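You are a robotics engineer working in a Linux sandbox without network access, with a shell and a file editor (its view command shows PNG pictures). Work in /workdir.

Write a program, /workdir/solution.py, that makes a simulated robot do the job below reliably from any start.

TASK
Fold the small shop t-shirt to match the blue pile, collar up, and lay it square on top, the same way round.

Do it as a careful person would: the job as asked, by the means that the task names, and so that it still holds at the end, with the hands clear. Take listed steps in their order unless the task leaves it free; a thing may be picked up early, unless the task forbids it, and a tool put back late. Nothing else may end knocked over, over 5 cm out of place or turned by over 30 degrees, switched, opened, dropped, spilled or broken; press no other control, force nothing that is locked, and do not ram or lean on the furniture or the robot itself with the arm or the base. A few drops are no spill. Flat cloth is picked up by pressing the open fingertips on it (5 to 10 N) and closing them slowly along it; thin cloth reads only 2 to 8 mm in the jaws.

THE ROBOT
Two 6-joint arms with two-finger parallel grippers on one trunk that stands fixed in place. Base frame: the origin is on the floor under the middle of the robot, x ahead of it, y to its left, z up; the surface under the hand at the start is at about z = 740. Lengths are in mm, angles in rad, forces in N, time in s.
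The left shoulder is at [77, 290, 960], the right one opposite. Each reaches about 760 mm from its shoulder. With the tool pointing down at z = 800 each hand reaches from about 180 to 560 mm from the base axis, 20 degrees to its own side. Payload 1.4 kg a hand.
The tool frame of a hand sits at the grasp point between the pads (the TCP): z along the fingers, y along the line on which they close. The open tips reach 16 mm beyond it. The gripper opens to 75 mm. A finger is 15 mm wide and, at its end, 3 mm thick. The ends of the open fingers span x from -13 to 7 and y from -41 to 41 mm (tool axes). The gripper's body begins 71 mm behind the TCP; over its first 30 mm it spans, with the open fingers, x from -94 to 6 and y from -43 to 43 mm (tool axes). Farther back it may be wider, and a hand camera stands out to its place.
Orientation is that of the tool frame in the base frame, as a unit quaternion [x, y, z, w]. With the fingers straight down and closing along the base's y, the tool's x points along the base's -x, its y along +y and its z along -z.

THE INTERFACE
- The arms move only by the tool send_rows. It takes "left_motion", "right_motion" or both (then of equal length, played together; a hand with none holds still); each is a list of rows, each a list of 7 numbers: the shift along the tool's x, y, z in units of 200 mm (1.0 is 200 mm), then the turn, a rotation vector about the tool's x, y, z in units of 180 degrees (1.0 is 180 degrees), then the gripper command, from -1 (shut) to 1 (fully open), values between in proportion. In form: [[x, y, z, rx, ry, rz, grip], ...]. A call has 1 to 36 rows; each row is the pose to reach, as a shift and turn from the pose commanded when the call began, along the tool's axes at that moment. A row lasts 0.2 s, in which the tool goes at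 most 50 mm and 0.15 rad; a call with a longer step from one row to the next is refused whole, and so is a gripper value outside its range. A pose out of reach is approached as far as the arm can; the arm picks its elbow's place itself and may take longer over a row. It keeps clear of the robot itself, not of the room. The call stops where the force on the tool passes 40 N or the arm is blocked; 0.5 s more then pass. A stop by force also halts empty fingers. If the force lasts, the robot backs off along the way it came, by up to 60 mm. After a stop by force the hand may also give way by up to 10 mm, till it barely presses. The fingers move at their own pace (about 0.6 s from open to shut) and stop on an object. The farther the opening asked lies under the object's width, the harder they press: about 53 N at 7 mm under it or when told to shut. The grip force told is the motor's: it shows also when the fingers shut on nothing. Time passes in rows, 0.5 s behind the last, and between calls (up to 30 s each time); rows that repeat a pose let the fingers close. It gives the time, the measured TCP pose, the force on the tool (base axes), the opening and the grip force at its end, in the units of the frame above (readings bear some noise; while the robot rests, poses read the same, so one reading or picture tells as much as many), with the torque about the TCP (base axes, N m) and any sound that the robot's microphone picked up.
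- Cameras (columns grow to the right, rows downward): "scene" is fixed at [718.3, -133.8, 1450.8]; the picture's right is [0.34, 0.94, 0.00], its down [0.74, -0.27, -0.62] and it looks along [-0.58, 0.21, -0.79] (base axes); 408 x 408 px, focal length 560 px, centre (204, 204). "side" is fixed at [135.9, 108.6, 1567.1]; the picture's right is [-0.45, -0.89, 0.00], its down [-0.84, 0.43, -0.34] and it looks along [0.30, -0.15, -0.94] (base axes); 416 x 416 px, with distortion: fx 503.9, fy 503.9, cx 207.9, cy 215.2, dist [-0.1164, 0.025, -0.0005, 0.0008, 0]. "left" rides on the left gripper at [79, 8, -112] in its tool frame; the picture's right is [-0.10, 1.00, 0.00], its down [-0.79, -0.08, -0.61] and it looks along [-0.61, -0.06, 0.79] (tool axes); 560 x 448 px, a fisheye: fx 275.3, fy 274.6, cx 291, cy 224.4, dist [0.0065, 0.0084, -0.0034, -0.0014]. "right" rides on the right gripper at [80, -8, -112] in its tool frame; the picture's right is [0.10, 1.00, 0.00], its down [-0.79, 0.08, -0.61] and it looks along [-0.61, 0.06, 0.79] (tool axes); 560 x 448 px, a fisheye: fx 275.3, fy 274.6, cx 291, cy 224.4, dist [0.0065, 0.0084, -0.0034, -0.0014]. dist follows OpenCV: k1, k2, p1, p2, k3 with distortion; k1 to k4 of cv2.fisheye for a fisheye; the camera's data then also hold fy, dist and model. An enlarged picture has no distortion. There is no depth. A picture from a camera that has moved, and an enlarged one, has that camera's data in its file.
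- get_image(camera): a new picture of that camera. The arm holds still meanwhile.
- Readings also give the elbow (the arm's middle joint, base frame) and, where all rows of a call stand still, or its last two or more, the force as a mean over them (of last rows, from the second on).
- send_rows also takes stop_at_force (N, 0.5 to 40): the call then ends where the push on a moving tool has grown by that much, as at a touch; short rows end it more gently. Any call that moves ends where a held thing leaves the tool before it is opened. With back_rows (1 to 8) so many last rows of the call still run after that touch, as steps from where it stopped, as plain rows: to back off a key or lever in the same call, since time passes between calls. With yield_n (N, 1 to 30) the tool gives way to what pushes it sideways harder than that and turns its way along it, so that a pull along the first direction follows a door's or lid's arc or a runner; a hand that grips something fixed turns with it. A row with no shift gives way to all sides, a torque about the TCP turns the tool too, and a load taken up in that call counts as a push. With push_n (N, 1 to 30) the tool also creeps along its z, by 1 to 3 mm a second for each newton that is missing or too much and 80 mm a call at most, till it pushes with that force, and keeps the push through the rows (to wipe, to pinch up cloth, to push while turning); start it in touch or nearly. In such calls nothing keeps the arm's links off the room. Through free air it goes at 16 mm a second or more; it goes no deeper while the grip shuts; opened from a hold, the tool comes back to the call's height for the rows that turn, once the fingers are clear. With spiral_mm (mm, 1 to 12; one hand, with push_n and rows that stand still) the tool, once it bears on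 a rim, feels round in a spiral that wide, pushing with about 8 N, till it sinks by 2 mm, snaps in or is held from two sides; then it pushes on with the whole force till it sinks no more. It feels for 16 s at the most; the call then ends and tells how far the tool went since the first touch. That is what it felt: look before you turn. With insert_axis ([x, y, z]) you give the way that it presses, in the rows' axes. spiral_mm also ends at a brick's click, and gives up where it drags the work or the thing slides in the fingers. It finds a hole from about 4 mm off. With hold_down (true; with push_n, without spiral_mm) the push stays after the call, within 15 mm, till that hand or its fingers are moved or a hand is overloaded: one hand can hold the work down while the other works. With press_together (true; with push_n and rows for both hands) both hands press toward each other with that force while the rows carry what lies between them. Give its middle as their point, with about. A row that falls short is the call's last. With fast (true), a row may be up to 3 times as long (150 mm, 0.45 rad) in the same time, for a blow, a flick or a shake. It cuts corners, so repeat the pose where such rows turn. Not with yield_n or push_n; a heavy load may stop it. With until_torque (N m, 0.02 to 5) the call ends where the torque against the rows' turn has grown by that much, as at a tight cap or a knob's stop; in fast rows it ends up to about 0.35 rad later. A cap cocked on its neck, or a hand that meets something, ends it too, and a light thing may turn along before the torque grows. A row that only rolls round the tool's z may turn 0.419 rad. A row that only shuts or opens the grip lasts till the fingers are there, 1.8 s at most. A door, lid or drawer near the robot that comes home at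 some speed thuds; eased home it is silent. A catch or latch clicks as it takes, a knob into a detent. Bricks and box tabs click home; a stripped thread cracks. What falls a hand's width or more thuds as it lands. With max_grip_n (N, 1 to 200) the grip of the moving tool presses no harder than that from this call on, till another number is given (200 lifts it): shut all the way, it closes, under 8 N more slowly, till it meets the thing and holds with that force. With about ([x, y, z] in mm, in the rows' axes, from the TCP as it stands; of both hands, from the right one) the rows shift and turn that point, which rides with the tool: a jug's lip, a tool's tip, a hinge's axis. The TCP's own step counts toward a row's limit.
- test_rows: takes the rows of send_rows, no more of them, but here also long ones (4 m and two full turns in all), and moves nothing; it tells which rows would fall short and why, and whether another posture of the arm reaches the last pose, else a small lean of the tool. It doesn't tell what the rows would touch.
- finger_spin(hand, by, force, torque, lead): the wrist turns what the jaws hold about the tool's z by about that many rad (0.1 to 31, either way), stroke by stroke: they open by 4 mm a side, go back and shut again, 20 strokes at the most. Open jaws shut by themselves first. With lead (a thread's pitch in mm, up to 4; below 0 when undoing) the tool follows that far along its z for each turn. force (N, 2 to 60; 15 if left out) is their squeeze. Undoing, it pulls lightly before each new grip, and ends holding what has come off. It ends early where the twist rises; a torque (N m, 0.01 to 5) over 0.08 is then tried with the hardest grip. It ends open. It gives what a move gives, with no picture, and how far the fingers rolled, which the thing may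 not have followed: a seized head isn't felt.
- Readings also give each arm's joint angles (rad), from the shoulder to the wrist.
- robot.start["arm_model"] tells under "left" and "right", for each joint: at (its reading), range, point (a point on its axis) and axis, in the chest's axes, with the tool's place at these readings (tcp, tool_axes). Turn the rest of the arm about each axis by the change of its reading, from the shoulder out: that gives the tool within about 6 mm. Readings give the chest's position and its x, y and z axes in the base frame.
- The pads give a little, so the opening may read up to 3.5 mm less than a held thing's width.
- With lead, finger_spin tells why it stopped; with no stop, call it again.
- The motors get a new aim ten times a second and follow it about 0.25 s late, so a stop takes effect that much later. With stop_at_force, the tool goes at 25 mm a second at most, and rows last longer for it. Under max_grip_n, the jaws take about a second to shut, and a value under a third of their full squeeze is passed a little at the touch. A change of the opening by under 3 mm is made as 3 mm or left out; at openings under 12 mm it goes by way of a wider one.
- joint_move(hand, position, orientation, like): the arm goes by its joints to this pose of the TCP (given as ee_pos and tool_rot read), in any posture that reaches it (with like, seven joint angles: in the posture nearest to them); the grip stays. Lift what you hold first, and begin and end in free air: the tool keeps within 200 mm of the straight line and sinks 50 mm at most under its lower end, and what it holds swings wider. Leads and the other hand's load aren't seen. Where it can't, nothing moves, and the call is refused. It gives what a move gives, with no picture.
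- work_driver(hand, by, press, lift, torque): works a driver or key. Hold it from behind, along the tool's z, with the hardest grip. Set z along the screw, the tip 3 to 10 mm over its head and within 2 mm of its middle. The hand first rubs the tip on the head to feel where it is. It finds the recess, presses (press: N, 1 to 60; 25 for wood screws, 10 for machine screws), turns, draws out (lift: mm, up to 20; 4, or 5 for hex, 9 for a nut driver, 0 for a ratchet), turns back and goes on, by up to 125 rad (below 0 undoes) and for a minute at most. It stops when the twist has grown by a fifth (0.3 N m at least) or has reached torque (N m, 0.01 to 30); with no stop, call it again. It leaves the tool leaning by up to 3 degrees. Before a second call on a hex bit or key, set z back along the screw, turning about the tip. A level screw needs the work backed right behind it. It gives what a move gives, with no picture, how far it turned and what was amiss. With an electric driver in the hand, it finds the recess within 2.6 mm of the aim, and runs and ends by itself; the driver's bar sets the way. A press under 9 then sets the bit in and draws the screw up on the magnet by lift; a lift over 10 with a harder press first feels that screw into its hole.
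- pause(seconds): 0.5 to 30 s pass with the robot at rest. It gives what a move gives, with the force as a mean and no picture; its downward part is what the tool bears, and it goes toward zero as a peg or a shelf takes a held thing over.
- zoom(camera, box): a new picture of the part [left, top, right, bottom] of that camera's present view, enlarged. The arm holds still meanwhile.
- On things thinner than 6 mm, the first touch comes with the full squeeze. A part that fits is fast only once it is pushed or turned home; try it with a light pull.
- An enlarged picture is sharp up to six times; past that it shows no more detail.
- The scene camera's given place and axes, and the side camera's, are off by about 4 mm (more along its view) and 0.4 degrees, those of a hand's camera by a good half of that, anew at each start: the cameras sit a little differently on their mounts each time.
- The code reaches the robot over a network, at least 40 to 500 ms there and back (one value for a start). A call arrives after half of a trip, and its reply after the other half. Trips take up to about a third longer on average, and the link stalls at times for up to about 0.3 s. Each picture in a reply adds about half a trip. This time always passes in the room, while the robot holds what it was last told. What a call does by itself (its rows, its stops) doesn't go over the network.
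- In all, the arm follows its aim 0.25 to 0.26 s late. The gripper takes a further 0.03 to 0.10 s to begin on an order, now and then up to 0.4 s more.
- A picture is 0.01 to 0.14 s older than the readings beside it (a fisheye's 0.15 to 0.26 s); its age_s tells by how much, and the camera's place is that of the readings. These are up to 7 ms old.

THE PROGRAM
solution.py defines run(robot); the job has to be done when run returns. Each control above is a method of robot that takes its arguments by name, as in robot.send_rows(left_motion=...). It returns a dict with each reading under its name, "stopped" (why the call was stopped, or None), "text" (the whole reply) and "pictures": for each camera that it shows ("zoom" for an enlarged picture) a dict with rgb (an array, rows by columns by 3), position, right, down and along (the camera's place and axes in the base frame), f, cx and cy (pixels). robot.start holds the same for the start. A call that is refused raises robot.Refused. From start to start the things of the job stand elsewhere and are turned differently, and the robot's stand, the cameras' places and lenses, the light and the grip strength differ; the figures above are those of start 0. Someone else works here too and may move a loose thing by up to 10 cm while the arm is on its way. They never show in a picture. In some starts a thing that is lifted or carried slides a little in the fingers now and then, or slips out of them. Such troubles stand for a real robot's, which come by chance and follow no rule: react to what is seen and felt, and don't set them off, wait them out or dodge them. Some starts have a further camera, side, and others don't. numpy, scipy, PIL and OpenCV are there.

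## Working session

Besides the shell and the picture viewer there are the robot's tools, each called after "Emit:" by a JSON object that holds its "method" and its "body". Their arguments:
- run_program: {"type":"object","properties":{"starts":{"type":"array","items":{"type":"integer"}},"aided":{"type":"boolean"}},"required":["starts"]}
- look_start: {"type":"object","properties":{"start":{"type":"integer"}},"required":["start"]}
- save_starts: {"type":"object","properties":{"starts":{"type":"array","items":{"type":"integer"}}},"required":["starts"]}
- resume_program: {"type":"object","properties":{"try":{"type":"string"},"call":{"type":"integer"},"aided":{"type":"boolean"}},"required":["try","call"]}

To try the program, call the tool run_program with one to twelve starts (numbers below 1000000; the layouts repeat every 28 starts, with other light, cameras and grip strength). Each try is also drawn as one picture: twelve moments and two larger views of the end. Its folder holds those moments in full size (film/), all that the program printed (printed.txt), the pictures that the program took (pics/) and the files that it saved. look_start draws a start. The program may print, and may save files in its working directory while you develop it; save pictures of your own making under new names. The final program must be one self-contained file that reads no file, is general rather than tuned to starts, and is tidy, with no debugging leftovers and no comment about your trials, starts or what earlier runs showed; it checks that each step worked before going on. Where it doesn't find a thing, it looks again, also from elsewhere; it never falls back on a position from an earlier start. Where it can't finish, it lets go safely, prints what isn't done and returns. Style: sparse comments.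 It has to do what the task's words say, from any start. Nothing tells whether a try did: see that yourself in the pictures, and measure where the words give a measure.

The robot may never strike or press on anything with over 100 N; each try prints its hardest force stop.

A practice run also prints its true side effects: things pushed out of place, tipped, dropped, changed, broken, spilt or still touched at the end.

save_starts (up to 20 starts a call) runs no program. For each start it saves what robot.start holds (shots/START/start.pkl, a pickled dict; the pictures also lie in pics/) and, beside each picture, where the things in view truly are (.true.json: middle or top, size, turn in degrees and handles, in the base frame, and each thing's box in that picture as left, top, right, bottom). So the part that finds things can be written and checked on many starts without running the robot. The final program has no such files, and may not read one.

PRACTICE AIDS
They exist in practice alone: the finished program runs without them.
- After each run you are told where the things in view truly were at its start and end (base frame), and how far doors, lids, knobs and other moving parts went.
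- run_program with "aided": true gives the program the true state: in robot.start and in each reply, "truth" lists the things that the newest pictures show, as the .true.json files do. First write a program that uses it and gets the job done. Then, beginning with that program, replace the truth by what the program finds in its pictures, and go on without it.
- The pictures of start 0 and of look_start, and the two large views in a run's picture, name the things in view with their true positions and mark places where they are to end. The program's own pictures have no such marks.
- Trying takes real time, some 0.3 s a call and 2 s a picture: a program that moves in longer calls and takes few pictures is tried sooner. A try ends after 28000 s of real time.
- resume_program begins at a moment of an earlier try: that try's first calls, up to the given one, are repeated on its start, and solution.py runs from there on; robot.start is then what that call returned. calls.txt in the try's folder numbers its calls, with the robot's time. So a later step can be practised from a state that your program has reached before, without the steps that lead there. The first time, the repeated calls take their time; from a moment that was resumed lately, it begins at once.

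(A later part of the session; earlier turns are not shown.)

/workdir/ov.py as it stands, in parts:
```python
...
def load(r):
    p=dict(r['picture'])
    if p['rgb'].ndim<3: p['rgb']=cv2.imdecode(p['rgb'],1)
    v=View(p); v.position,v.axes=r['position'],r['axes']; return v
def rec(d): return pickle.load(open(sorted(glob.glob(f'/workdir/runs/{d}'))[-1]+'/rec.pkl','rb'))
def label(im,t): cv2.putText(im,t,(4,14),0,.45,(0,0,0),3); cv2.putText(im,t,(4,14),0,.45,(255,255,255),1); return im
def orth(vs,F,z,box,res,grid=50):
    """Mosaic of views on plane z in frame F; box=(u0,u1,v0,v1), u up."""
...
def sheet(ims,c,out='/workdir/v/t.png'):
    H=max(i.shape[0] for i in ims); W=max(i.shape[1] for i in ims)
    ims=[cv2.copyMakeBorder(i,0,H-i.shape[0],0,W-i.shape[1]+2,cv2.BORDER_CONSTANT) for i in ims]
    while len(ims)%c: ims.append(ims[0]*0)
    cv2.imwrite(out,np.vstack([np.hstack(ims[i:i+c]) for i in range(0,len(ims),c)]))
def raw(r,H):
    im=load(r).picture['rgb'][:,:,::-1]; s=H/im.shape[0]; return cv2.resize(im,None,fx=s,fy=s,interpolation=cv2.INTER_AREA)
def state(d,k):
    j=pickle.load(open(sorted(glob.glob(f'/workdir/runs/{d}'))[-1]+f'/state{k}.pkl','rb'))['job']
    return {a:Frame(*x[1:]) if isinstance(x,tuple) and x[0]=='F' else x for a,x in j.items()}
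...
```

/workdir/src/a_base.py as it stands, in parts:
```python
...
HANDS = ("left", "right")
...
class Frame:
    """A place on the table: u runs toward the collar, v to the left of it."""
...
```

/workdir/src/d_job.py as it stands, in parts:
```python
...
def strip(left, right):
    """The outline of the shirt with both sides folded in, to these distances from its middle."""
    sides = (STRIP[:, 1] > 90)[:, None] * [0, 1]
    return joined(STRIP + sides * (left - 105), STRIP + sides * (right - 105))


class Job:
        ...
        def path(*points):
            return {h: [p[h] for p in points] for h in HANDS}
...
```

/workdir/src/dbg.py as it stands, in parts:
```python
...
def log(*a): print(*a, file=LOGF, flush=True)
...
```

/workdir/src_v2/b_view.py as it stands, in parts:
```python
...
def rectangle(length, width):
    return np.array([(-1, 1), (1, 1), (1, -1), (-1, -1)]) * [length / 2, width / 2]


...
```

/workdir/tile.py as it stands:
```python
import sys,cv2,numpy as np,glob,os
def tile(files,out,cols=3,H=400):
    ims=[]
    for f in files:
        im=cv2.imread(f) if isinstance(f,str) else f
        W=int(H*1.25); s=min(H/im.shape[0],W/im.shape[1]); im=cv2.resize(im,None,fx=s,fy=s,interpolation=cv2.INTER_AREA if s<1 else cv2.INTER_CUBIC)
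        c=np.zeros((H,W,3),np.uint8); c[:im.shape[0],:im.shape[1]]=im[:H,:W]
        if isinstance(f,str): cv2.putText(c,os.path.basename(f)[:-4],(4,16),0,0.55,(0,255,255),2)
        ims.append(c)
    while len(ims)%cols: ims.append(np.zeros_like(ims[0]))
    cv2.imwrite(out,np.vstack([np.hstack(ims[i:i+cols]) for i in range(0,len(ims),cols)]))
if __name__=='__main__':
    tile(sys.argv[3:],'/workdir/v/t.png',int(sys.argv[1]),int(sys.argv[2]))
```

Emit:
{"method": "run_program", "body": {"starts": [392,393,394,395,397,399,400,406,407,410,411,414], "aided": true}}

```text
start 392: the program ran to its end; ended at 313 s after 197 calls; force stops 0; side effects: none; picture: runs/037_start392/film.png
truly, at the start (base frame, mm): small shop t-shirt middle [484.0, 31.0, 742.0], its own corners (two of the hem, then the upper outer ends) [[255.0, -188.0, 742.0], [200.0, 172.0, 743.0], [568.0, 322.0, 743.0], [651.0, -221.0, 743.0]], the middle of its top edge [705.0, 65.0, 742.0], 100% lying open; folded blue t-shirt middle [320.0, -361.0, 771.0], turned -67.0 degrees; folded blue t-shirt middle [327.0, -352.0, 750.0], turned -69.0 degrees
truly, at the end (base frame, mm): small shop t-shirt middle [314.0, -396.0, 794.0], its own corners (two of the hem, then the upper outer ends) [[397.0, -337.0, 795.0], [406.0, -394.0, 790.0], [351.0, -417.0, 789.0], [328.0, -338.0, 790.0]], the middle of its top edge [420.0, -373.0, 783.0], 27% lying open; folded blue t-shirt middle [320.0, -362.0, 771.0], turned -67.0 degrees; folded blue t-shirt middle [327.0, -352.0, 750.0], turned -69.0 degrees

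start 393: the program ran to its end; ended at 315 s after 210 calls; force stops 0; side effects: none; picture: runs/037_start393/film.png
truly, at the start (base frame, mm): small shop t-shirt middle [505.0, -23.0, 742.0], its own corners (two of the hem, then the upper outer ends) [[236.0, -192.0, 742.0], [255.0, 172.0, 743.0], [646.0, 244.0, 743.0], [617.0, -304.0, 743.0]], the middle of its top edge [729.0, -35.0, 742.0], 100% lying open; folded blue t-shirt middle [424.0, -450.0, 771.0], turned -70.0 degrees; folded blue t-shirt middle [433.0, -438.0, 750.0], turned -73.0 degrees
truly, at the end (base frame, mm): small shop t-shirt middle [442.0, -487.0, 790.0], its own corners (two of the hem, then the upper outer ends) [[538.0, -428.0, 791.0], [542.0, -518.0, 779.0], [489.0, -471.0, 786.0], [469.0, -500.0, 792.0]], the middle of its top edge [545.0, -453.0, 796.0], 27% lying open; folded blue t-shirt middle [424.0, -450.0, 771.0], turned -70.0 degrees; folded blue t-shirt middle [433.0, -438.0, 750.0], turned -73.0 degrees

start 394: the program ran to its end; ended at 293 s after 178 calls; force stops 0; side effects: none; picture: runs/037_start394/film.png
truly, at the start (base frame, mm): small shop t-shirt middle [491.0, 87.0, 742.0], its own corners (two of the hem, then the upper outer ends) [[321.0, -181.0, 742.0], [182.0, 156.0, 743.0], [503.0, 389.0, 743.0], [714.0, -118.0, 743.0]], the middle of its top edge [698.0, 172.0, 742.0], 100% lying open; folded blue t-shirt middle [336.0, -332.0, 771.0], turned -64.0 degrees; folded blue t-shirt middle [343.0, -324.0, 750.0], turned -67.0 degrees
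truly, at the end (base frame, mm): small shop t-shirt middle [344.0, -360.0, 798.0], its own corners (two of the hem, then the upper outer ends) [[392.0, -278.0, 795.0], [395.0, -353.0, 783.0], [373.0, -356.0, 796.0], [334.0, -273.0, 790.0]], the middle of its top edge [380.0, -381.0, 826.0], 25% lying open; folded blue t-shirt middle [336.0, -332.0, 771.0], turned -64.0 degrees; folded blue t-shirt middle [343.0, -324.0, 750.0], turned -67.0 degrees

start 395: the program ran to its end; ended at 389 s after 222 calls; force stops 0; side effects: none; picture: runs/037_start395/film.png
truly, at the start (base frame, mm): small shop t-shirt middle [555.0, 155.0, 742.0], its own corners (two of the hem, then the upper outer ends) [[289.0, -19.0, 742.0], [301.0, 346.0, 743.0], [691.0, 425.0, 743.0], [673.0, -124.0, 743.0]], the middle of its top edge [779.0, 148.0, 742.0], 100% lying open
truly, at the end (base frame, mm): small shop t-shirt middle [442.0, -408.0, 793.0], its own corners (two of the hem, then the upper outer ends) [[559.0, -398.0, 792.0], [515.0, -472.0, 783.0], [473.0, -398.0, 787.0], [476.0, -412.0, 797.0]], the middle of its top edge [537.0, -465.0, 789.0], 29% lying open; folded blue t-shirt middle [462.0, -398.0, 771.0], turned -114.0 degrees; folded blue t-shirt middle [472.0, -394.0, 750.0], turned -117.0 degrees

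start 397: the program ran to its end; ended at 345 s after 198 calls; force stops 1, the hardest at 40 N; side effects: none; picture: runs/037_start397/film.png
truly, at the start (base frame, mm): small shop t-shirt middle [461.0, 80.0, 742.0], its own corners (two of the hem, then the upper outer ends) [[216.0, -123.0, 742.0], [188.0, 241.0, 743.0], [566.0, 363.0, 743.0], [609.0, -184.0, 743.0]], the middle of its top edge [684.0, 97.0, 742.0], 100% lying open; folded blue t-shirt middle [370.0, -360.0, 771.0], turned -81.0 degrees; folded blue t-shirt middle [382.0, -348.0, 750.0], turned -84.0 degrees
truly, at the end (base frame, mm): small shop t-shirt middle [363.0, -378.0, 794.0], its own corners (two of the hem, then the upper outer ends) [[462.0, -325.0, 791.0], [456.0, -411.0, 792.0], [410.0, -469.0, 795.0], [373.0, -342.0, 787.0]], the middle of its top edge [473.0, -349.0, 787.0], 27% lying open; folded blue t-shirt middle [370.0, -360.0, 771.0], turned -81.0 degrees; folded blue t-shirt middle [382.0, -348.0, 750.0], turned -84.0 degrees

start 399: the program ran to its end; ended at 321 s after 213 calls; force stops 0; side effects: none; picture: runs/037_start399/film.png
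truly, at the start (base frame, mm): small shop t-shirt middle [520.0, 143.0, 742.0], its own corners (two of the hem, then the upper outer ends) [[287.0, -73.0, 742.0], [238.0, 289.0, 743.0], [608.0, 433.0, 743.0], [683.0, -111.0, 743.0]], the middle of its top edge [742.0, 174.0, 742.0], 100% lying open
truly, at the end (base frame, mm): small shop t-shirt middle [534.0, -406.0, 793.0], its own corners (two of the hem, then the upper outer ends) [[639.0, -331.0, 792.0], [650.0, -445.0, 794.0], [579.0, -482.0, 795.0], [576.0, -346.0, 791.0]], the middle of its top edge [642.0, -419.0, 792.0], 29% lying open; folded blue t-shirt middle [554.0, -400.0, 771.0], turned -82.0 degrees; folded blue t-shirt middle [565.0, -389.0, 750.0], turned -85.0 degrees

start 400: the program ran to its end; ended at 292 s after 196 calls; force stops 0; side effects: none; picture: runs/037_start400/film.png
truly, at the start (base frame, mm): small shop t-shirt middle [479.0, -76.0, 742.0], its own corners (two of the hem, then the upper outer ends) [[306.0, -341.0, 742.0], [171.0, -3.0, 743.0], [495.0, 226.0, 743.0], [699.0, -283.0, 743.0]], the middle of its top edge [687.0, 8.0, 742.0], 100% lying open; folded blue t-shirt middle [442.0, -534.0, 771.0], turned -88.0 degrees; folded blue t-shirt middle [451.0, -528.0, 750.0], turned -90.0 degrees
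truly, at the end (base frame, mm): small shop t-shirt middle [437.0, -560.0, 794.0], its own corners (two of the hem, then the upper outer ends) [[539.0, -541.0, 791.0], [531.0, -593.0, 796.0], [465.0, -605.0, 790.0], [477.0, -524.0, 790.0]], the middle of its top edge [548.0, -570.0, 789.0], 27% lying open; folded blue t-shirt middle [442.0, -534.0, 771.0], turned -88.0 degrees; folded blue t-shirt middle [451.0, -528.0, 750.0], turned -90.0 degrees

start 406: the program ran to its end; ended at 290 s after 201 calls; force stops 0; side effects: none; picture: runs/037_start406/film.png
truly, at the start (base frame, mm): small shop t-shirt middle [496.0, 23.0, 742.0], its own corners (two of the hem, then the upper outer ends) [[224.0, -140.0, 742.0], [250.0, 224.0, 743.0], [643.0, 288.0, 743.0], [602.0, -260.0, 743.0]], the middle of its top edge [719.0, 7.0, 742.0], 100% lying open; folded blue t-shirt middle [423.0, -468.0, 771.0], turned -61.0 degrees; folded blue t-shirt middle [430.0, -459.0, 750.0], turned -64.0 degrees
truly, at the end (base frame, mm): small shop t-shirt middle [396.0, -422.0, 785.0], its own corners (two of the hem, then the upper outer ends) [[359.0, -254.0, 752.0], [409.0, -288.0, 757.0], [453.0, -453.0, 782.0], [346.0, -341.0, 750.0]], the middle of its top edge [463.0, -457.0, 785.0], 32% lying open; folded blue t-shirt middle [423.0, -468.0, 771.0], turned -61.0 degrees; folded blue t-shirt middle [430.0, -459.0, 750.0], turned -64.0 degrees

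start 407: the program ran to its end; ended at 422 s after 226 calls; force stops 0; side effects: none; picture: runs/037_start407/film.png
truly, at the start (base frame, mm): small shop t-shirt middle [480.0, 123.0, 742.0], its own corners (two of the hem, then the upper outer ends) [[205.0, -36.0, 742.0], [237.0, 328.0, 743.0], [630.0, 386.0, 743.0], [583.0, -161.0, 743.0]], the middle of its top edge [703.0, 104.0, 742.0], 100% lying open; folded blue t-shirt middle [416.0, -400.0, 771.0], turned -114.0 degrees; folded blue t-shirt middle [426.0, -396.0, 750.0], turned -116.0 degrees
truly, at the end (base frame, mm): small shop t-shirt middle [416.0, -405.0, 792.0], its own corners (two of the hem, then the upper outer ends) [[542.0, -396.0, 791.0], [418.0, -504.0, 783.0], [449.0, -403.0, 791.0], [493.0, -320.0, 790.0]], the middle of its top edge [503.0, -476.0, 786.0], 32% lying open; folded blue t-shirt middle [413.0, -408.0, 771.0], turned -113.0 degrees; folded blue t-shirt middle [426.0, -396.0, 750.0], turned -116.0 degrees

start 410: the program ran to its end; ended at 339 s after 219 calls; force stops 0; side effects: none; picture: runs/037_start410/film.png
truly, at the start (base frame, mm): small shop t-shirt middle [459.0, 113.0, 742.0], its own corners (two of the hem, then the upper outer ends) [[189.0, -53.0, 742.0], [211.0, 311.0, 743.0], [602.0, 380.0, 743.0], [569.0, -168.0, 743.0]], the middle of its top edge [683.0, 100.0, 742.0], 100% lying open; folded blue t-shirt middle [316.0, -448.0, 771.0], turned -77.0 degrees; folded blue t-shirt middle [326.0, -435.0, 750.0], turned -80.0 degrees
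truly, at the end (base frame, mm): small shop t-shirt middle [315.0, -488.0, 793.0], its own corners (two of the hem, then the upper outer ends) [[407.0, -437.0, 790.0], [414.0, -497.0, 789.0], [338.0, -560.0, 784.0], [347.0, -507.0, 790.0]], the middle of its top edge [415.0, -469.0, 784.0], 26% lying open; folded blue t-shirt middle [316.0, -448.0, 771.0], turned -77.0 degrees; folded blue t-shirt middle [326.0, -435.0, 750.0], turned -80.0 degrees

start 411: the program ran to its end; ended at 339 s after 221 calls; force stops 0; side effects: none; picture: runs/037_start411/film.png
truly, at the start (base frame, mm): small shop t-shirt middle [547.0, 82.0, 742.0], its own corners (two of the hem, then the upper outer ends) [[301.0, -119.0, 742.0], [275.0, 245.0, 743.0], [653.0, 365.0, 743.0], [694.0, -183.0, 743.0]], the middle of its top edge [770.0, 98.0, 742.0], 100% lying open; folded blue t-shirt middle [534.0, -435.0, 771.0], turned -108.0 degrees; folded blue t-shirt middle [544.0, -434.0, 750.0], turned -110.0 degrees
truly, at the end (base frame, mm): small shop t-shirt middle [511.0, -457.0, 795.0], its own corners (two of the hem, then the upper outer ends) [[626.0, -448.0, 791.0], [587.0, -534.0, 791.0], [516.0, -484.0, 789.0], [542.0, -485.0, 795.0]], the middle of its top edge [597.0, -516.0, 783.0], 26% lying open; folded blue t-shirt middle [534.0, -435.0, 771.0], turned -108.0 degrees; folded blue t-shirt middle [544.0, -434.0, 750.0], turned -110.0 degrees

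start 414: the program ran to its end; ended at 326 s after 194 calls; force stops 0; side effects: none; picture: runs/037_start414/film.png
truly, at the start (base frame, mm): small shop t-shirt middle [483.0, -17.0, 742.0], its own corners (two of the hem, then the upper outer ends) [[321.0, -290.0, 742.0], [172.0, 43.0, 743.0], [487.0, 285.0, 743.0], [711.0, -216.0, 743.0]], the middle of its top edge [688.0, 74.0, 742.0], 100% lying open; folded blue t-shirt middle [314.0, -455.0, 771.0], turned -109.0 degrees; folded blue t-shirt middle [324.0, -453.0, 750.0], turned -112.0 degrees
truly, at the end (base frame, mm): small shop t-shirt middle [303.0, -485.0, 794.0], its own corners (two of the hem, then the upper outer ends) [[404.0, -482.0, 790.0], [380.0, -518.0, 796.0], [333.0, -513.0, 789.0], [321.0, -545.0, 797.0]], the middle of its top edge [316.0, -518.0, 814.0], 26% lying open; folded blue t-shirt middle [314.0, -455.0, 771.0], turned -109.0 degrees; folded blue t-shirt middle [324.0, -453.0, 750.0], turned -112.0 degrees
```

```bash
cd /workdir; cat > st.py <<'E'
# st.py RUN stage [starts]: overhead mosaics of a stage for all starts of a run
from ov import *
run,stage=sys.argv[1:3]; ims=[]; cols=4
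for d in sorted(glob.glob(f'/workdir/runs/{run}_*')):
    n=d.split('start')[1]
    if sys.argv[3:] and n not in sys.argv[3:]: continue
    R=pickle.load(open(d+'/rec.pkl','rb')); name=os.path.basename(d)
    def of(tag): return [r for r in R if r['tag']==str(tag)]
    def hands(rs): return [load(r) for r in rs if r['cam'] in HANDS]
    try:
      if stage=='strip':
        im=orth(hands(of(5))[-2:],state(name,5)['shirt'],748,(-25,525,-140,140),1.0); cols=6
      elif stage=='side':
        im=orth(hands(of(3))[-1:],state(name,3)['shirt'],748,(-25,525,-140,140),1.0); cols=6
      elif stage=='packet':
        im=orth(hands(of(9))[:2],state(name,7)['packet'],760,(-160,160,-150,150),.8)
      elif stage=='turned':
        im=orth(hands(of(9))[-2:],state(name,9)['packet'],760,(-160,160,-150,150),.8)
      elif stage=='end':
        p=R[-1]['truth']['pile1'] if 'pile1' in R[-1]['truth'] else None
        F=Frame(p['centre'],p['yaw']+90) if p else state(name,8)['pile']
        im=orth(hands(of(11)),F,795,(-170,170,-170,170),.85,0)
        cv2.rectangle(im,(int((170-107.5)/.85),int((170-122)/.85)),(int((170+107.5)/.85),int((170+122)/.85)),(0,255,255),1)
      else:
        tag,k=stage.split(':'); im=raw(of(tag)[int(k)],330)
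    except Exception as e: print(n,repr(e)); im=np.zeros((50,50,3),np.uint8)
    ims.append(label(im,f'{n} L{int(n)%28} '+open(d+'/log.txt').readline().strip()[:40]))
sheet(ims,cols)
E
python3 st.py 037 strip; grep -E "FINAL|CLEAR|FAILED|!!" runs/037_*/log.txt | cut -c15-230
```

```text
392/log.txt:  !! 50 stopped in row 5 (left hand): the held thing left the tool; the commanded pose is now the measured one
392/log.txt:   FINAL pile (320,-362)@23.0 off [-17. -27.] turn -3 u -126..91 v -134..78 true (315,-393)@20.1 size 208x202 neck [106. -17.] hem [ 97.  25.  85. -32.] z 794 top 819
393/log.txt:   FINAL pile (424,-450)@20.0 off [  5. -38.] turn -11 u -111..135 v -157..81 true (442,-484)@8.8 size 213x199 neck [106.  15.] hem [103.  40.  94. -49.] z 790 top 821
394/log.txt:   FINAL pile (336,-332)@26.0 off [ -3. -25.] turn -89 u -91..88 v -139..89 true (344,-355)@-63.2 size 226x176 neck [39. 20.] hem [-47.  77.  21.  46.] z 798 top 849
395/log.txt:   FINAL pile (462,-398)@-24.0 off [-12. -12.] turn 7 u -127..100 v -133..104 true (446,-404)@-17.1 size 208x213 neck [105. -31.] hem [106.  39.  86. -44.] z 793 top 820
397/log.txt:  !! 184 stopped in row 4 (right hand): the force on the tool passed its limit at 40 N (the readings are from after the stop); the commanded pose is now the measured one
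397/log.txt:   FINAL pile (370,-360)@9.0 off [ -0. -12.] turn -4 u -121..104 v -122..94 true (372,-372)@5.4 size 193x207 neck [103.  13.] hem [ 94.  38.  80. -47.] z 794 top 827
399/log.txt:   FINAL pile (554,-400)@8.0 off [-22.   2.] turn -3 u -125..91 v -119..118 true (532,-401)@5.2 size 203x227 neck [108. -28.] hem [113.  60. 114. -54.] z 793 top 824
400/log.txt:   FINAL pile (442,-534)@2.0 off [ -2. -22.] turn -10 u -127..115 v -145..92 true (440,-556)@-7.6 size 205x207 neck [108.   0.] hem [ 96.  28.  95. -25.] z 794 top 821
406/log.txt:   FINAL pile (423,-468)@29.0 off [11. 58.] turn -36 u -49..71 v -133..267 true (404,-412)@-6.7 size 86x354 neck [ 64. -38.] hem [-63. 152. -10. 124.] z 785 top 820
407/log.txt:   FINAL pile (413,-408)@-23.0 off [1. 3.] turn -5 u -99..113 v -134..125 true (415,-406)@-28.0 size 191x242 neck [111. -20.] hem [107.  69.  49. -85.] z 792 top 816
410/log.txt:   FINAL pile (316,-448)@13.0 off [ -3. -34.] turn -4 u -109..108 v -146..76 true (321,-482)@9.0 size 194x210 neck [95. -2.] hem [ 92.  31.  90. -29.] z 793 top 822
411/log.txt:  !! 70 stopped in row 5 (left hand): the held thing left the tool; the commanded pose is now the measured one
411/log.txt:   FINAL pile (534,-435)@-18.0 off [ -1. -26.] turn -1 u -122..99 v -137..83 true (525,-460)@-18.5 size 178x217 neck [ 86. -30.] hem [ 92.  43.  83. -51.] z 795 top 825
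414/log.txt:   FINAL pile (314,-455)@-19.0 off [ -2. -24.] turn -95 u -113..111 v -140..78 true (304,-477)@-114.5 size 196x206 neck [32. 28.] hem [-37.  93.   6.  86.] z 794 top 830
```

View /workdir/v/t.png

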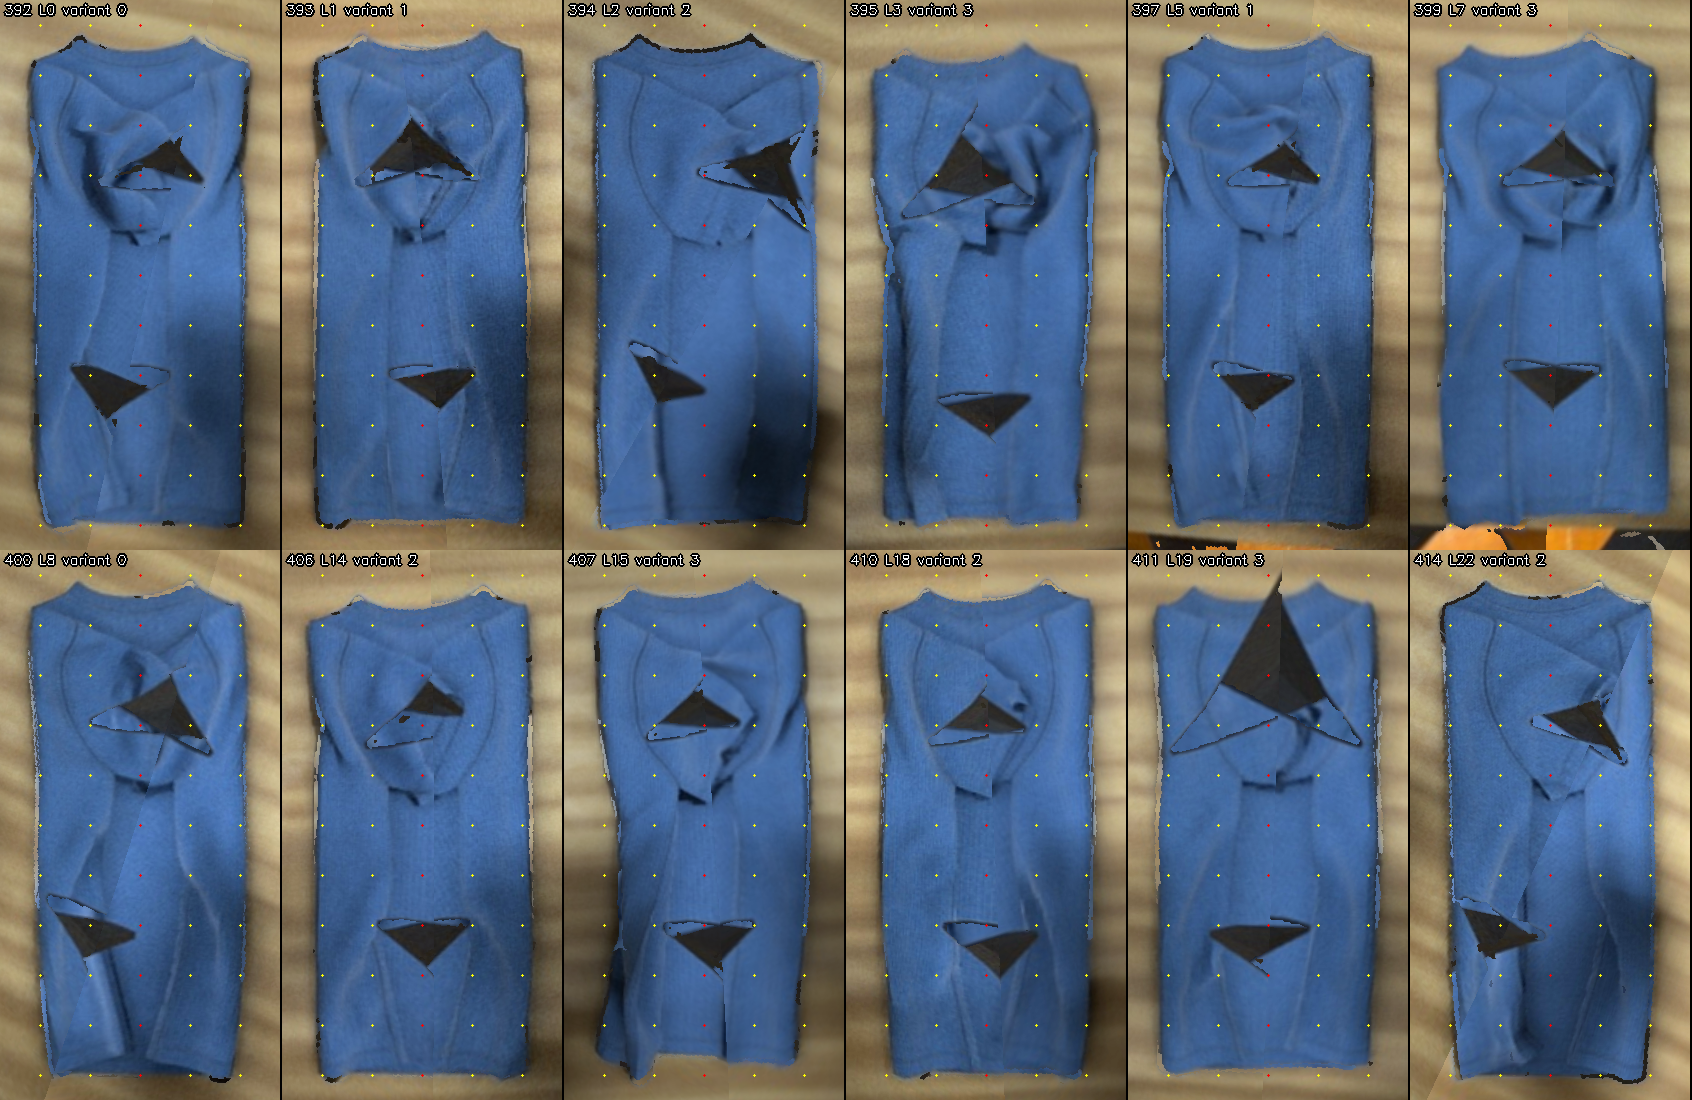

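```bash
cd /workdir; for d in runs/037_*; do echo "$(basename $d) $(head -1 $d/log.txt) $(grep '   truth' $d/log.txt | awk '{printf "%s ",$2}') | $(grep -E '^   true' $d/log.txt | head -1|cut -d' ' -f6-) $(grep 'packet pic' $d/log.txt | head -1 | cut -d' ' -f6-)"; done; python3 st.py 037 packet; cp v/t.png v/a.png; python3 st.py 037 turned; cp v/t.png v/b.png;  python3 st.py 037 end
```

```text
037_start392 variant 0 773.0 773.0 778.0  | size 211x207 neck [118.  -8.] hem [104.  25.  95. -16.] z 754 top 784 [228.8 215.6]
037_start393 variant 1 771.0 771.0 781.0  | size 216x206 neck [32.  4.] hem [ 95.  27. 109. -40.] z 754 top 792 [223.2 210.3]
037_start394 variant 2 760.0 760.0 767.0  | size 209x187 neck [22.  5.] hem [-40.  79.  25.  90.] z 757 top 806 [206.1 213.2]
037_start395 variant 3 774.0 774.0 781.0  | size 210x208 neck [51. -7.] hem [104.  35. 102. -81.] z 755 top 802 [222.8 209.4]
037_start397 variant 1 774.0 774.0 777.0  | size 180x211 neck [  6. -18.] hem [  48. -105.  -11.  -92.] z 756 top 807 [219.4 208.9]
037_start399 variant 3 770.0 770.0 775.0  | size 210x223 neck [ 28. -31.] hem [103.  50. 110. -49.] z 754 top 793 [224.9 225.4]
037_start400 variant 0 772.0 772.0 787.0  | size 211x195 neck [ 54. -14.] hem [ 93.  15.  83. -10.] z 755 top 792 [223.2 215.6]
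037_start406 variant 2 770.0 770.0 772.0  | size 214x200 neck [38. 11.] hem [105.  35.  96. -25.] z 755 top 796 [222.8 213.9]
037_start407 variant 3 771.0 771.0 780.0  | size 213x212 neck [35. -5.] hem [108.  35. 112. -75.] z 754 top 811 [228.1 226.7]
037_start410 variant 2 770.0 770.0 772.0  | size 208x197 neck [99.  4.] hem [ 95.  20.  97. -21.] z 754 top 784 [228.3 212.3]
037_start411 variant 3 761.0 761.0 775.0  | size 216x212 neck [ 29. -20.] hem [100.  42. 107. -41.] z 754 top 814 [225.4 223.2]
037_start414 variant 2 770.0 770.0 770.0  | size 185x209 neck [ 9. 11.] hem [-30.  91.  -5.  79.] z 756 top 804 [215.5 205.9]
```

View /workdir/v/a.png

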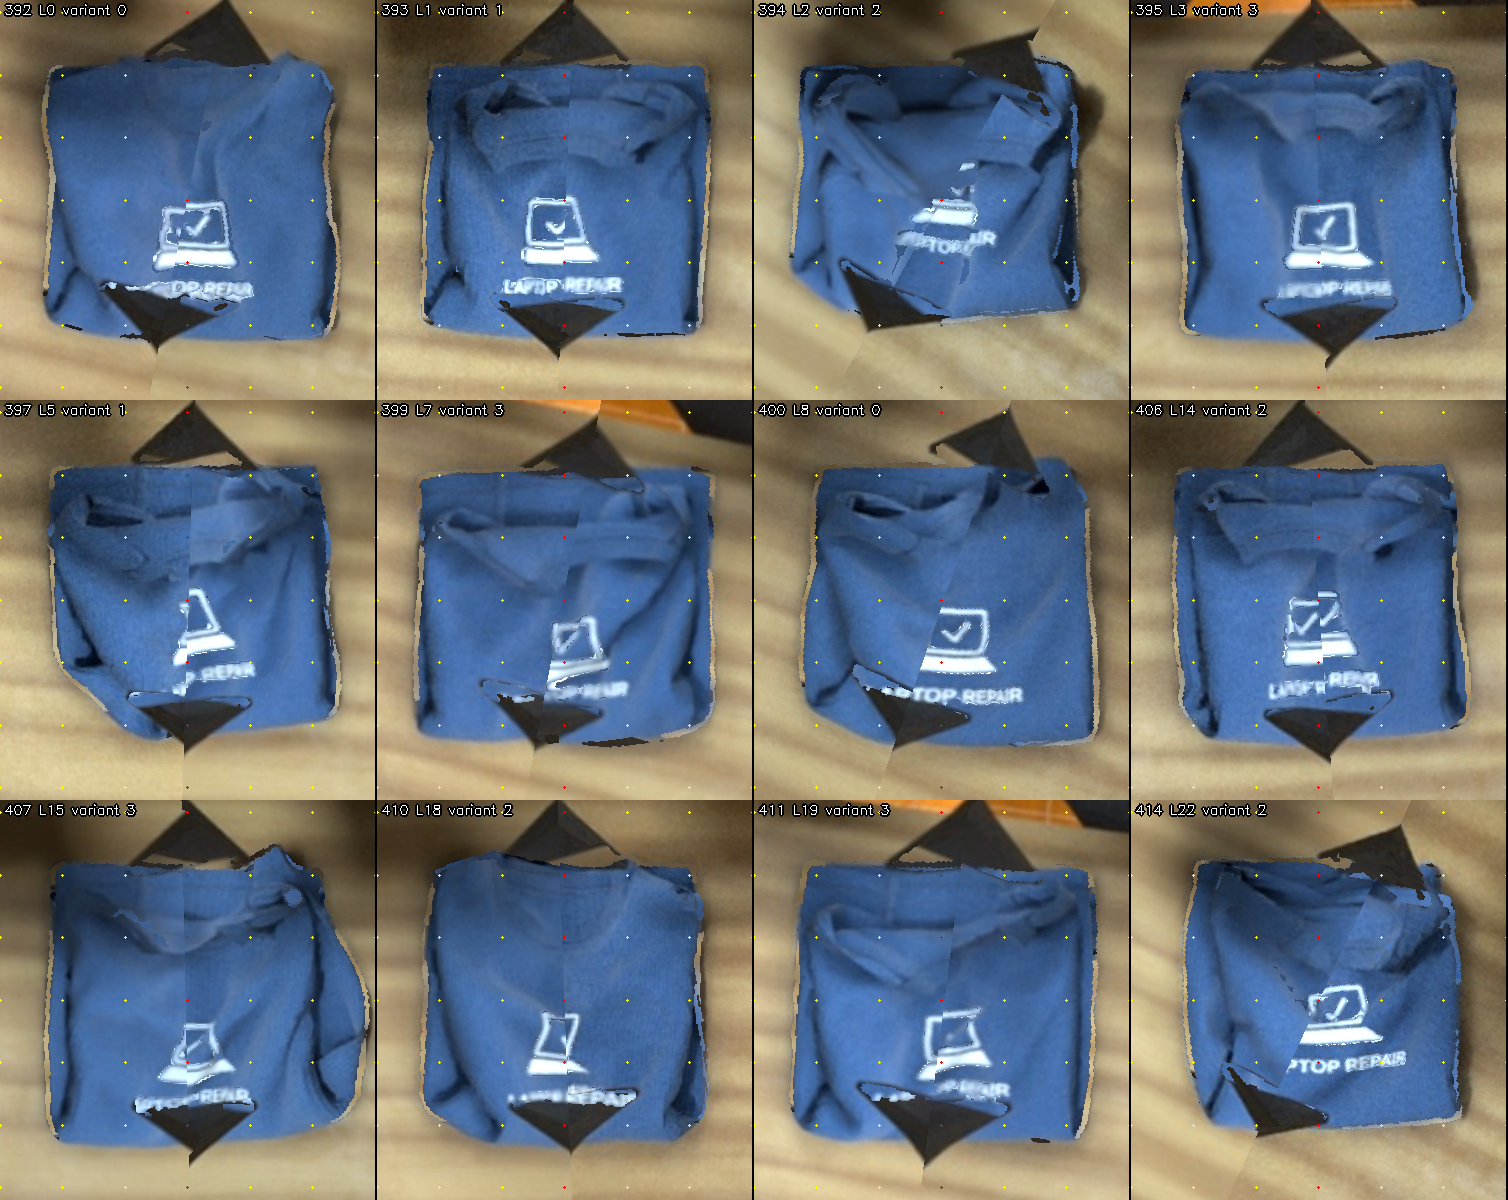

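View /workdir/v/t.png

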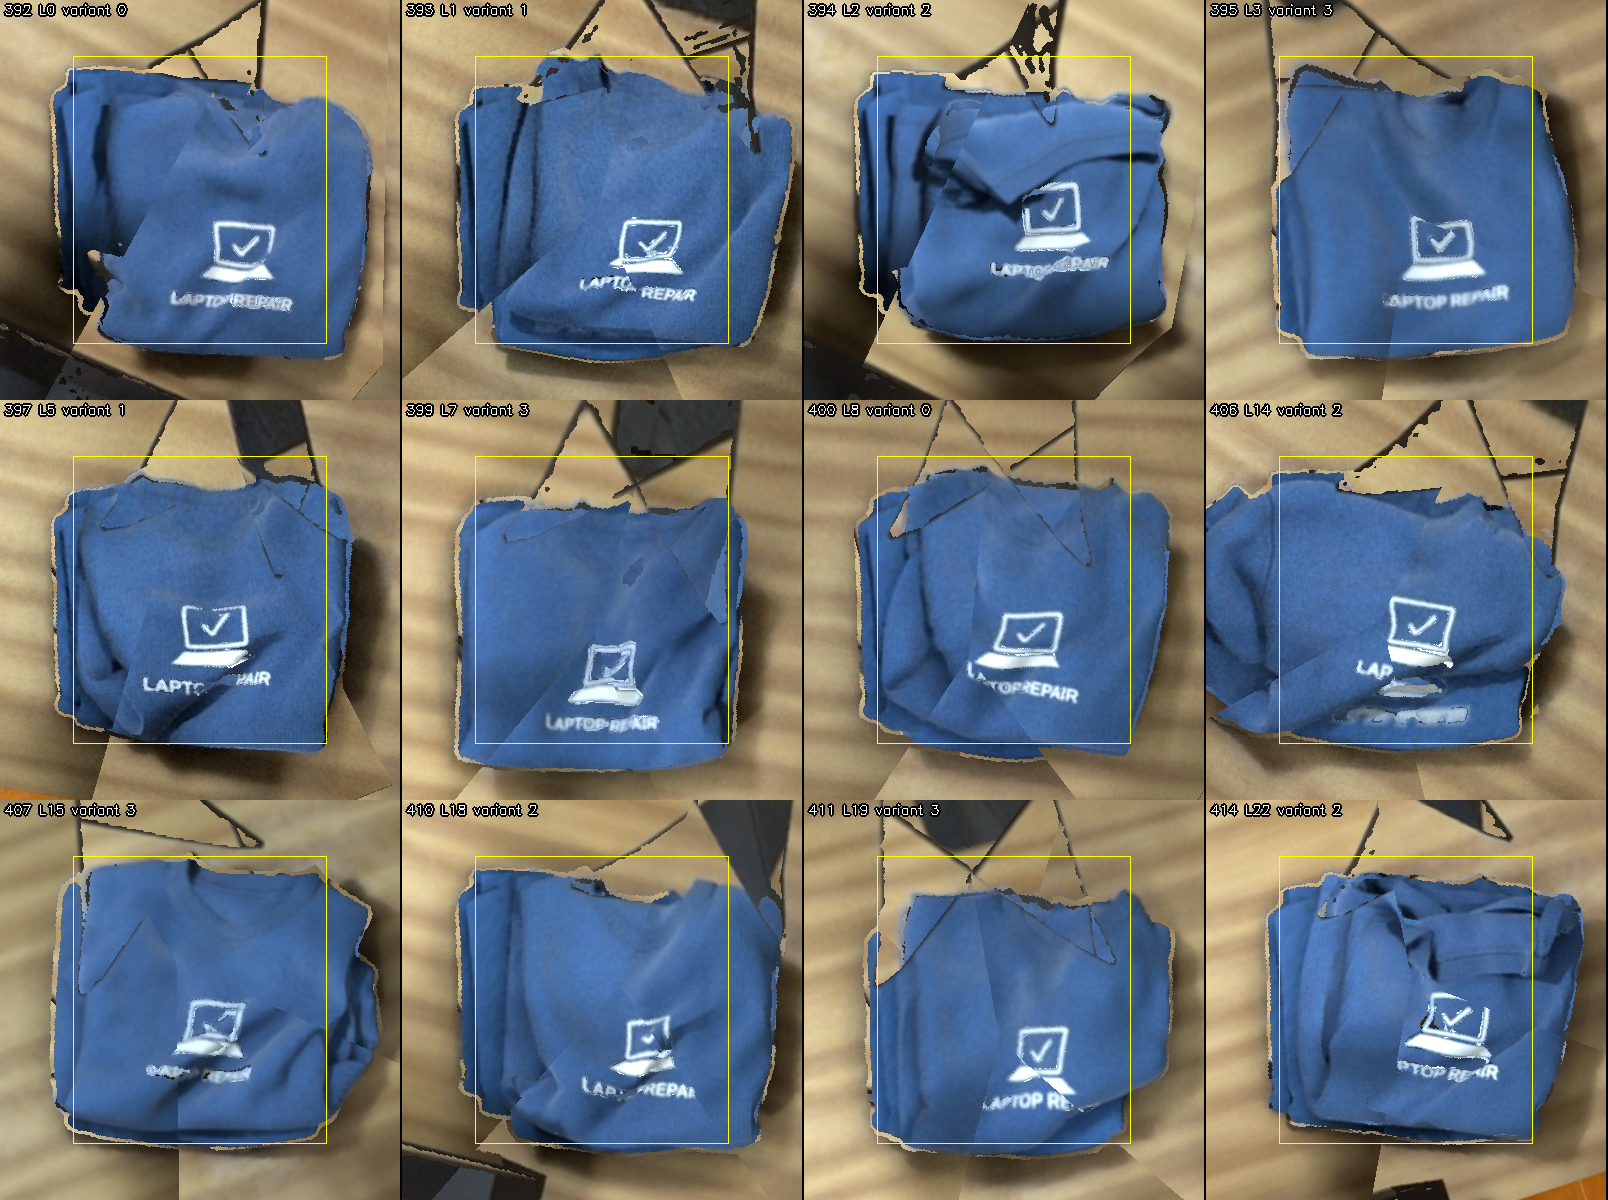

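```bash
cd /workdir; python3 - <<'E'
from ov import *
ims=[]
for n in (394,397,414,392):
    R=rec(f'037_start{n}'); a=[r for r in R if r['tag']=='6']; b=[r for r in R if r['tag']=='7']; c=[r for r in R if r['tag']=='9']
    print(n,[r['cam'] for r in a],[r['cam'] for r in b])
    for r in (a[-1],b[2],b[3],b[-1],c[1]): ims.append(label(raw(r,280),f"{n} s{r['tag']} {r['cam']}"))
sheet(ims,5)
E
for n in 394 397 414 392; do sed -n '/== 6/,/-- 7/p' runs/037_start$n/log.txt | grep -vE "press|agree|==" | cut -c1-130; done
```

```text
394 ['left', 'right', 'scene', 'side'] ['left', 'right', 'left', 'right', 'scene', 'side']
397 ['left', 'right', 'scene', 'side'] ['left', 'right', 'left', 'right', 'scene', 'side']
414 ['left', 'right', 'scene', 'side'] ['left', 'right', 'left', 'right', 'scene', 'side']
392 ['left', 'right', 'scene', 'side'] ['left', 'right', 'left', 'right', 'scene', 'side']
  slide [(array([272.,  -3.]), array([-10., -12.]))]
  refit pic28 (420, 0) [425.  57.] -> [-20.  19.] 6.8 [102. 113.]
-- 6 call 91 t=134/717 pics 28 shirt (30,-132)@28.3 packet None pile (332,-332)@24.0
  refit pic30 (446, 0) [423.  80.] -> [ 1. -1.] 2.0 [ 95. 108.]
  close True #100 t=158/863 l tip=[387. 135. 746.] err=[  4. -10. -14.] cmd=[ -6.   9. -14.] rerr=[-2. -1.  0.] F=[-3.  2.  8.] w=
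  close True #100 t=158/863 r tip=[467.   7. 747.] err=[  2.   5. -13.] cmd=[  1.  -1. -22.] rerr=[2. 0. 0.] F=[-6. -3.  5.] w=3.0
  strain 6.3 [ 589.   70. 1005.] q [ 33.  49.  40.  43.  69. -69.]
  strain 7.7 [527.  38. 965.] q [ 31.  49.  40.  62.  62. -78.]
  carry #101 t=164/923 l tip=[405. 166. 905.] err=[4. 4. 0.] cmd=[-4. -4. -0.] rerr=[ 1. -0.  1.] F=[4. 0. 0.] w=4.6
  carry #101 t=164/923 r tip=[480.  15. 911.] err=[2. 2. 6.] cmd=[-2. -2. -6.] rerr=[-0. -1. -0.] F=[-6. -2. -1.] w=2.9
  refit pic34 (0, 0) [280.   4.] -> [50. -5.] 2.0 [105. 109.]
  carry #106 t=168/963 l tip=[345. 121. 766.] err=[ 9. -4. 10.] cmd=[ -9.   4. -10.] rerr=[-1. -1. -0.] F=[1. 1. 4.] w=4.6
  carry #106 t=168/963 r tip=[416. -23. 754.] err=[-2. -0. -2.] cmd=[2. 0. 2.] rerr=[-1.  1. -0.] F=[4. 2. 2.] w=2.9
-- 7 call 107 t=170/991 pics 34 shirt (30,-132)@28.3 packet (424,78)@209.5 pile (332,-332)@24.0
  slide [(array([289.,  69.]), array([-17., -10.]))]
  refit pic28 (420, 0) [441.  82.] -> [-15.  12.] 7.1 [105. 101.]
-- 6 call 93 t=146/749 pics 28 shirt (14,5)@12.0 packet None pile (364,-356)@0.0
  refit pic30 (446, 0) [450.  98.] -> [-2.  2.] -0.2 [96. 97.]
  close True #102 t=174/911 l tip=[430. 163. 748.] err=[  1. -12. -12.] cmd=[ -6.   7. -16.] rerr=[-3. -0. -0.] F=[-2.  2.  7.] w=
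  close True #102 t=174/911 r tip=[461.  32. 746.] err=[ -0.  10. -14.] cmd=[ -6.  -6. -24.] rerr=[ 2.  0. -0.] F=[-1. -2.  6.] w=
  carry #103 t=180/960 l tip=[420. 179. 900.] err=[ 1.  3. -5.] cmd=[-1. -3.  5.] rerr=[1. 1. 1.] F=[ 5. -0. -0.] w=3.1
  carry #103 t=180/960 r tip=[445.  12. 889.] err=[  3.  -5. -16.] cmd=[-3.  5. 16.] rerr=[-2.  1. -1.] F=[ 7.  3. -0.] w=3.1
  refit pic34 (0, 0) [253.  70.] -> [46. -5.] -6.5 [105. 105.]
  carry #108 t=184/998 l tip=[361. 154. 764.] err=[6. 0. 8.] cmd=[-6. -0. -8.] rerr=[-0. -1.  0.] F=[1. 2. 2.] w=3.1
  carry #108 t=184/998 r tip=[363.  -5. 757.] err=[3. 1. 1.] cmd=[-3. -1. -1.] rerr=[0. 0. 0.] F=[2. 1. 1.] w=3.1
-- 7 call 109 t=187/1023 pics 34 shirt (14,5)@12.0 packet (411,76)@182.0 pile (364,-356)@0.0
  slide [(array([ 293., -108.]), array([-10.,  -4.]))]
  refit pic28 (420, 0) [470. -26.] -> [-12.  20.] 5.0 [101. 102.]
-- 6 call 89 t=136/718 pics 28 shirt (86,-221)@29.8 packet None pile (316,-452)@-24.0
  refit pic30 (446, 0) [473.   0.] -> [-1.  1.] 1.2 [ 96. 100.]
  close True #98 t=164/872 l tip=[436.  55. 747.] err=[  6. -12. -13.] cmd=[ -6.  10. -19.] rerr=[-3. -1. -0.] F=[-2.  2.  8.] w=4
  close True #98 t=164/872 r tip=[511. -68. 751.] err=[ 3.  1. -9.] cmd=[ -1.   4. -23.] rerr=[ 1. -0. -0.] F=[-5. -3.  5.] w=3.1
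  carry #99 t=170/940 l tip=[402.  56. 904.] err=[ 4.  5. -1.] cmd=[-4. -5.  1.] rerr=[ 1. -0.  0.] F=[ 3. -1.  2.] w=4.0
  carry #99 t=170/940 r tip=[480. -86. 898.] err=[ 2.  3. -7.] cmd=[-2. -3.  7.] rerr=[-0.  0. -0.] F=[5. 3. 1.] w=3.1
  refit pic34 (0, 0) [ 282. -108.] -> [36. -4.] -4.6 [98. 99.]
  carry #104 t=174/987 l tip=[339.   1. 768.] err=[ 7. -3. 12.] cmd=[ -7.   3. -12.] rerr=[-1. -1. -0.] F=[-0.  1.  4.] w=4.0
  carry #104 t=174/987 r tip=[ 401. -138.  754.] err=[-1.  4. -2.] cmd=[ 1. -4.  2.] rerr=[0. 1. 0.] F=[4. 1. 1.] w=3.1
-- 7 call 105 t=176/1010 pics 34 shirt (86,-221)@29.8 packet (416,-46)@205.3 pile (316,-452)@-24.0
  slide [(array([287.,  -2.]), array([-10.,  -4.]))]
  refit pic28 (420, 0) [467.  28.] -> [-14.  17.] 1.6 [105. 106.]
-- 6 call 89 t=135/689 pics 28 shirt (38,-39)@11.2 packet None pile (324,-356)@24.0
  refit pic30 (446, 0) [476.  47.] -> [ 0. -0.] -0.3 [98. 97.]
  close True #98 t=153/782 l tip=[463. 114. 747.] err=[  5. -10. -13.] cmd=[ -7.   6. -19.] rerr=[-2. -1. -0.] F=[-2.  1.  7.] w=3
  close True #98 t=153/782 r tip=[487. -23. 748.] err=[  1.   7. -12.] cmd=[ -5.   2. -21.] rerr=[ 2.  0. -1.] F=[-3. -3.  7.] w=2
  carry #99 t=158/839 l tip=[419. 120. 900.] err=[ 2.  4. -5.] cmd=[-2. -4.  5.] rerr=[1. 1. 1.] F=[ 4. -0.  1.] w=3.4
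  carry #99 t=158/839 r tip=[454. -47. 891.] err=[ -0.  -6. -14.] cmd=[ 0.  6. 14.] rerr=[-2.  1. -1.] F=[ 6.  4. -0.] w=2.6
  refit pic34 (0, 0) [260.  -4.] -> [21.  2.] -2.0 [104. 103.]
  carry #104 t=162/879 l tip=[327.  93. 763.] err=[ 6. -0.  7.] cmd=[-6.  0. -7.] rerr=[-1. -1. -0.] F=[1. 1. 5.] w=3.4
  carry #104 t=162/879 r tip=[360. -70. 754.] err=[ 7. -5. -2.] cmd=[-7.  5.  2.] rerr=[-0. -0. -0.] F=[ 3. -0. -1.] w=2.6
-- 7 call 105 t=164/904 pics 34 shirt (38,-39)@11.2 packet (390,25)@191.3 pile (324,-356)@24.0
```

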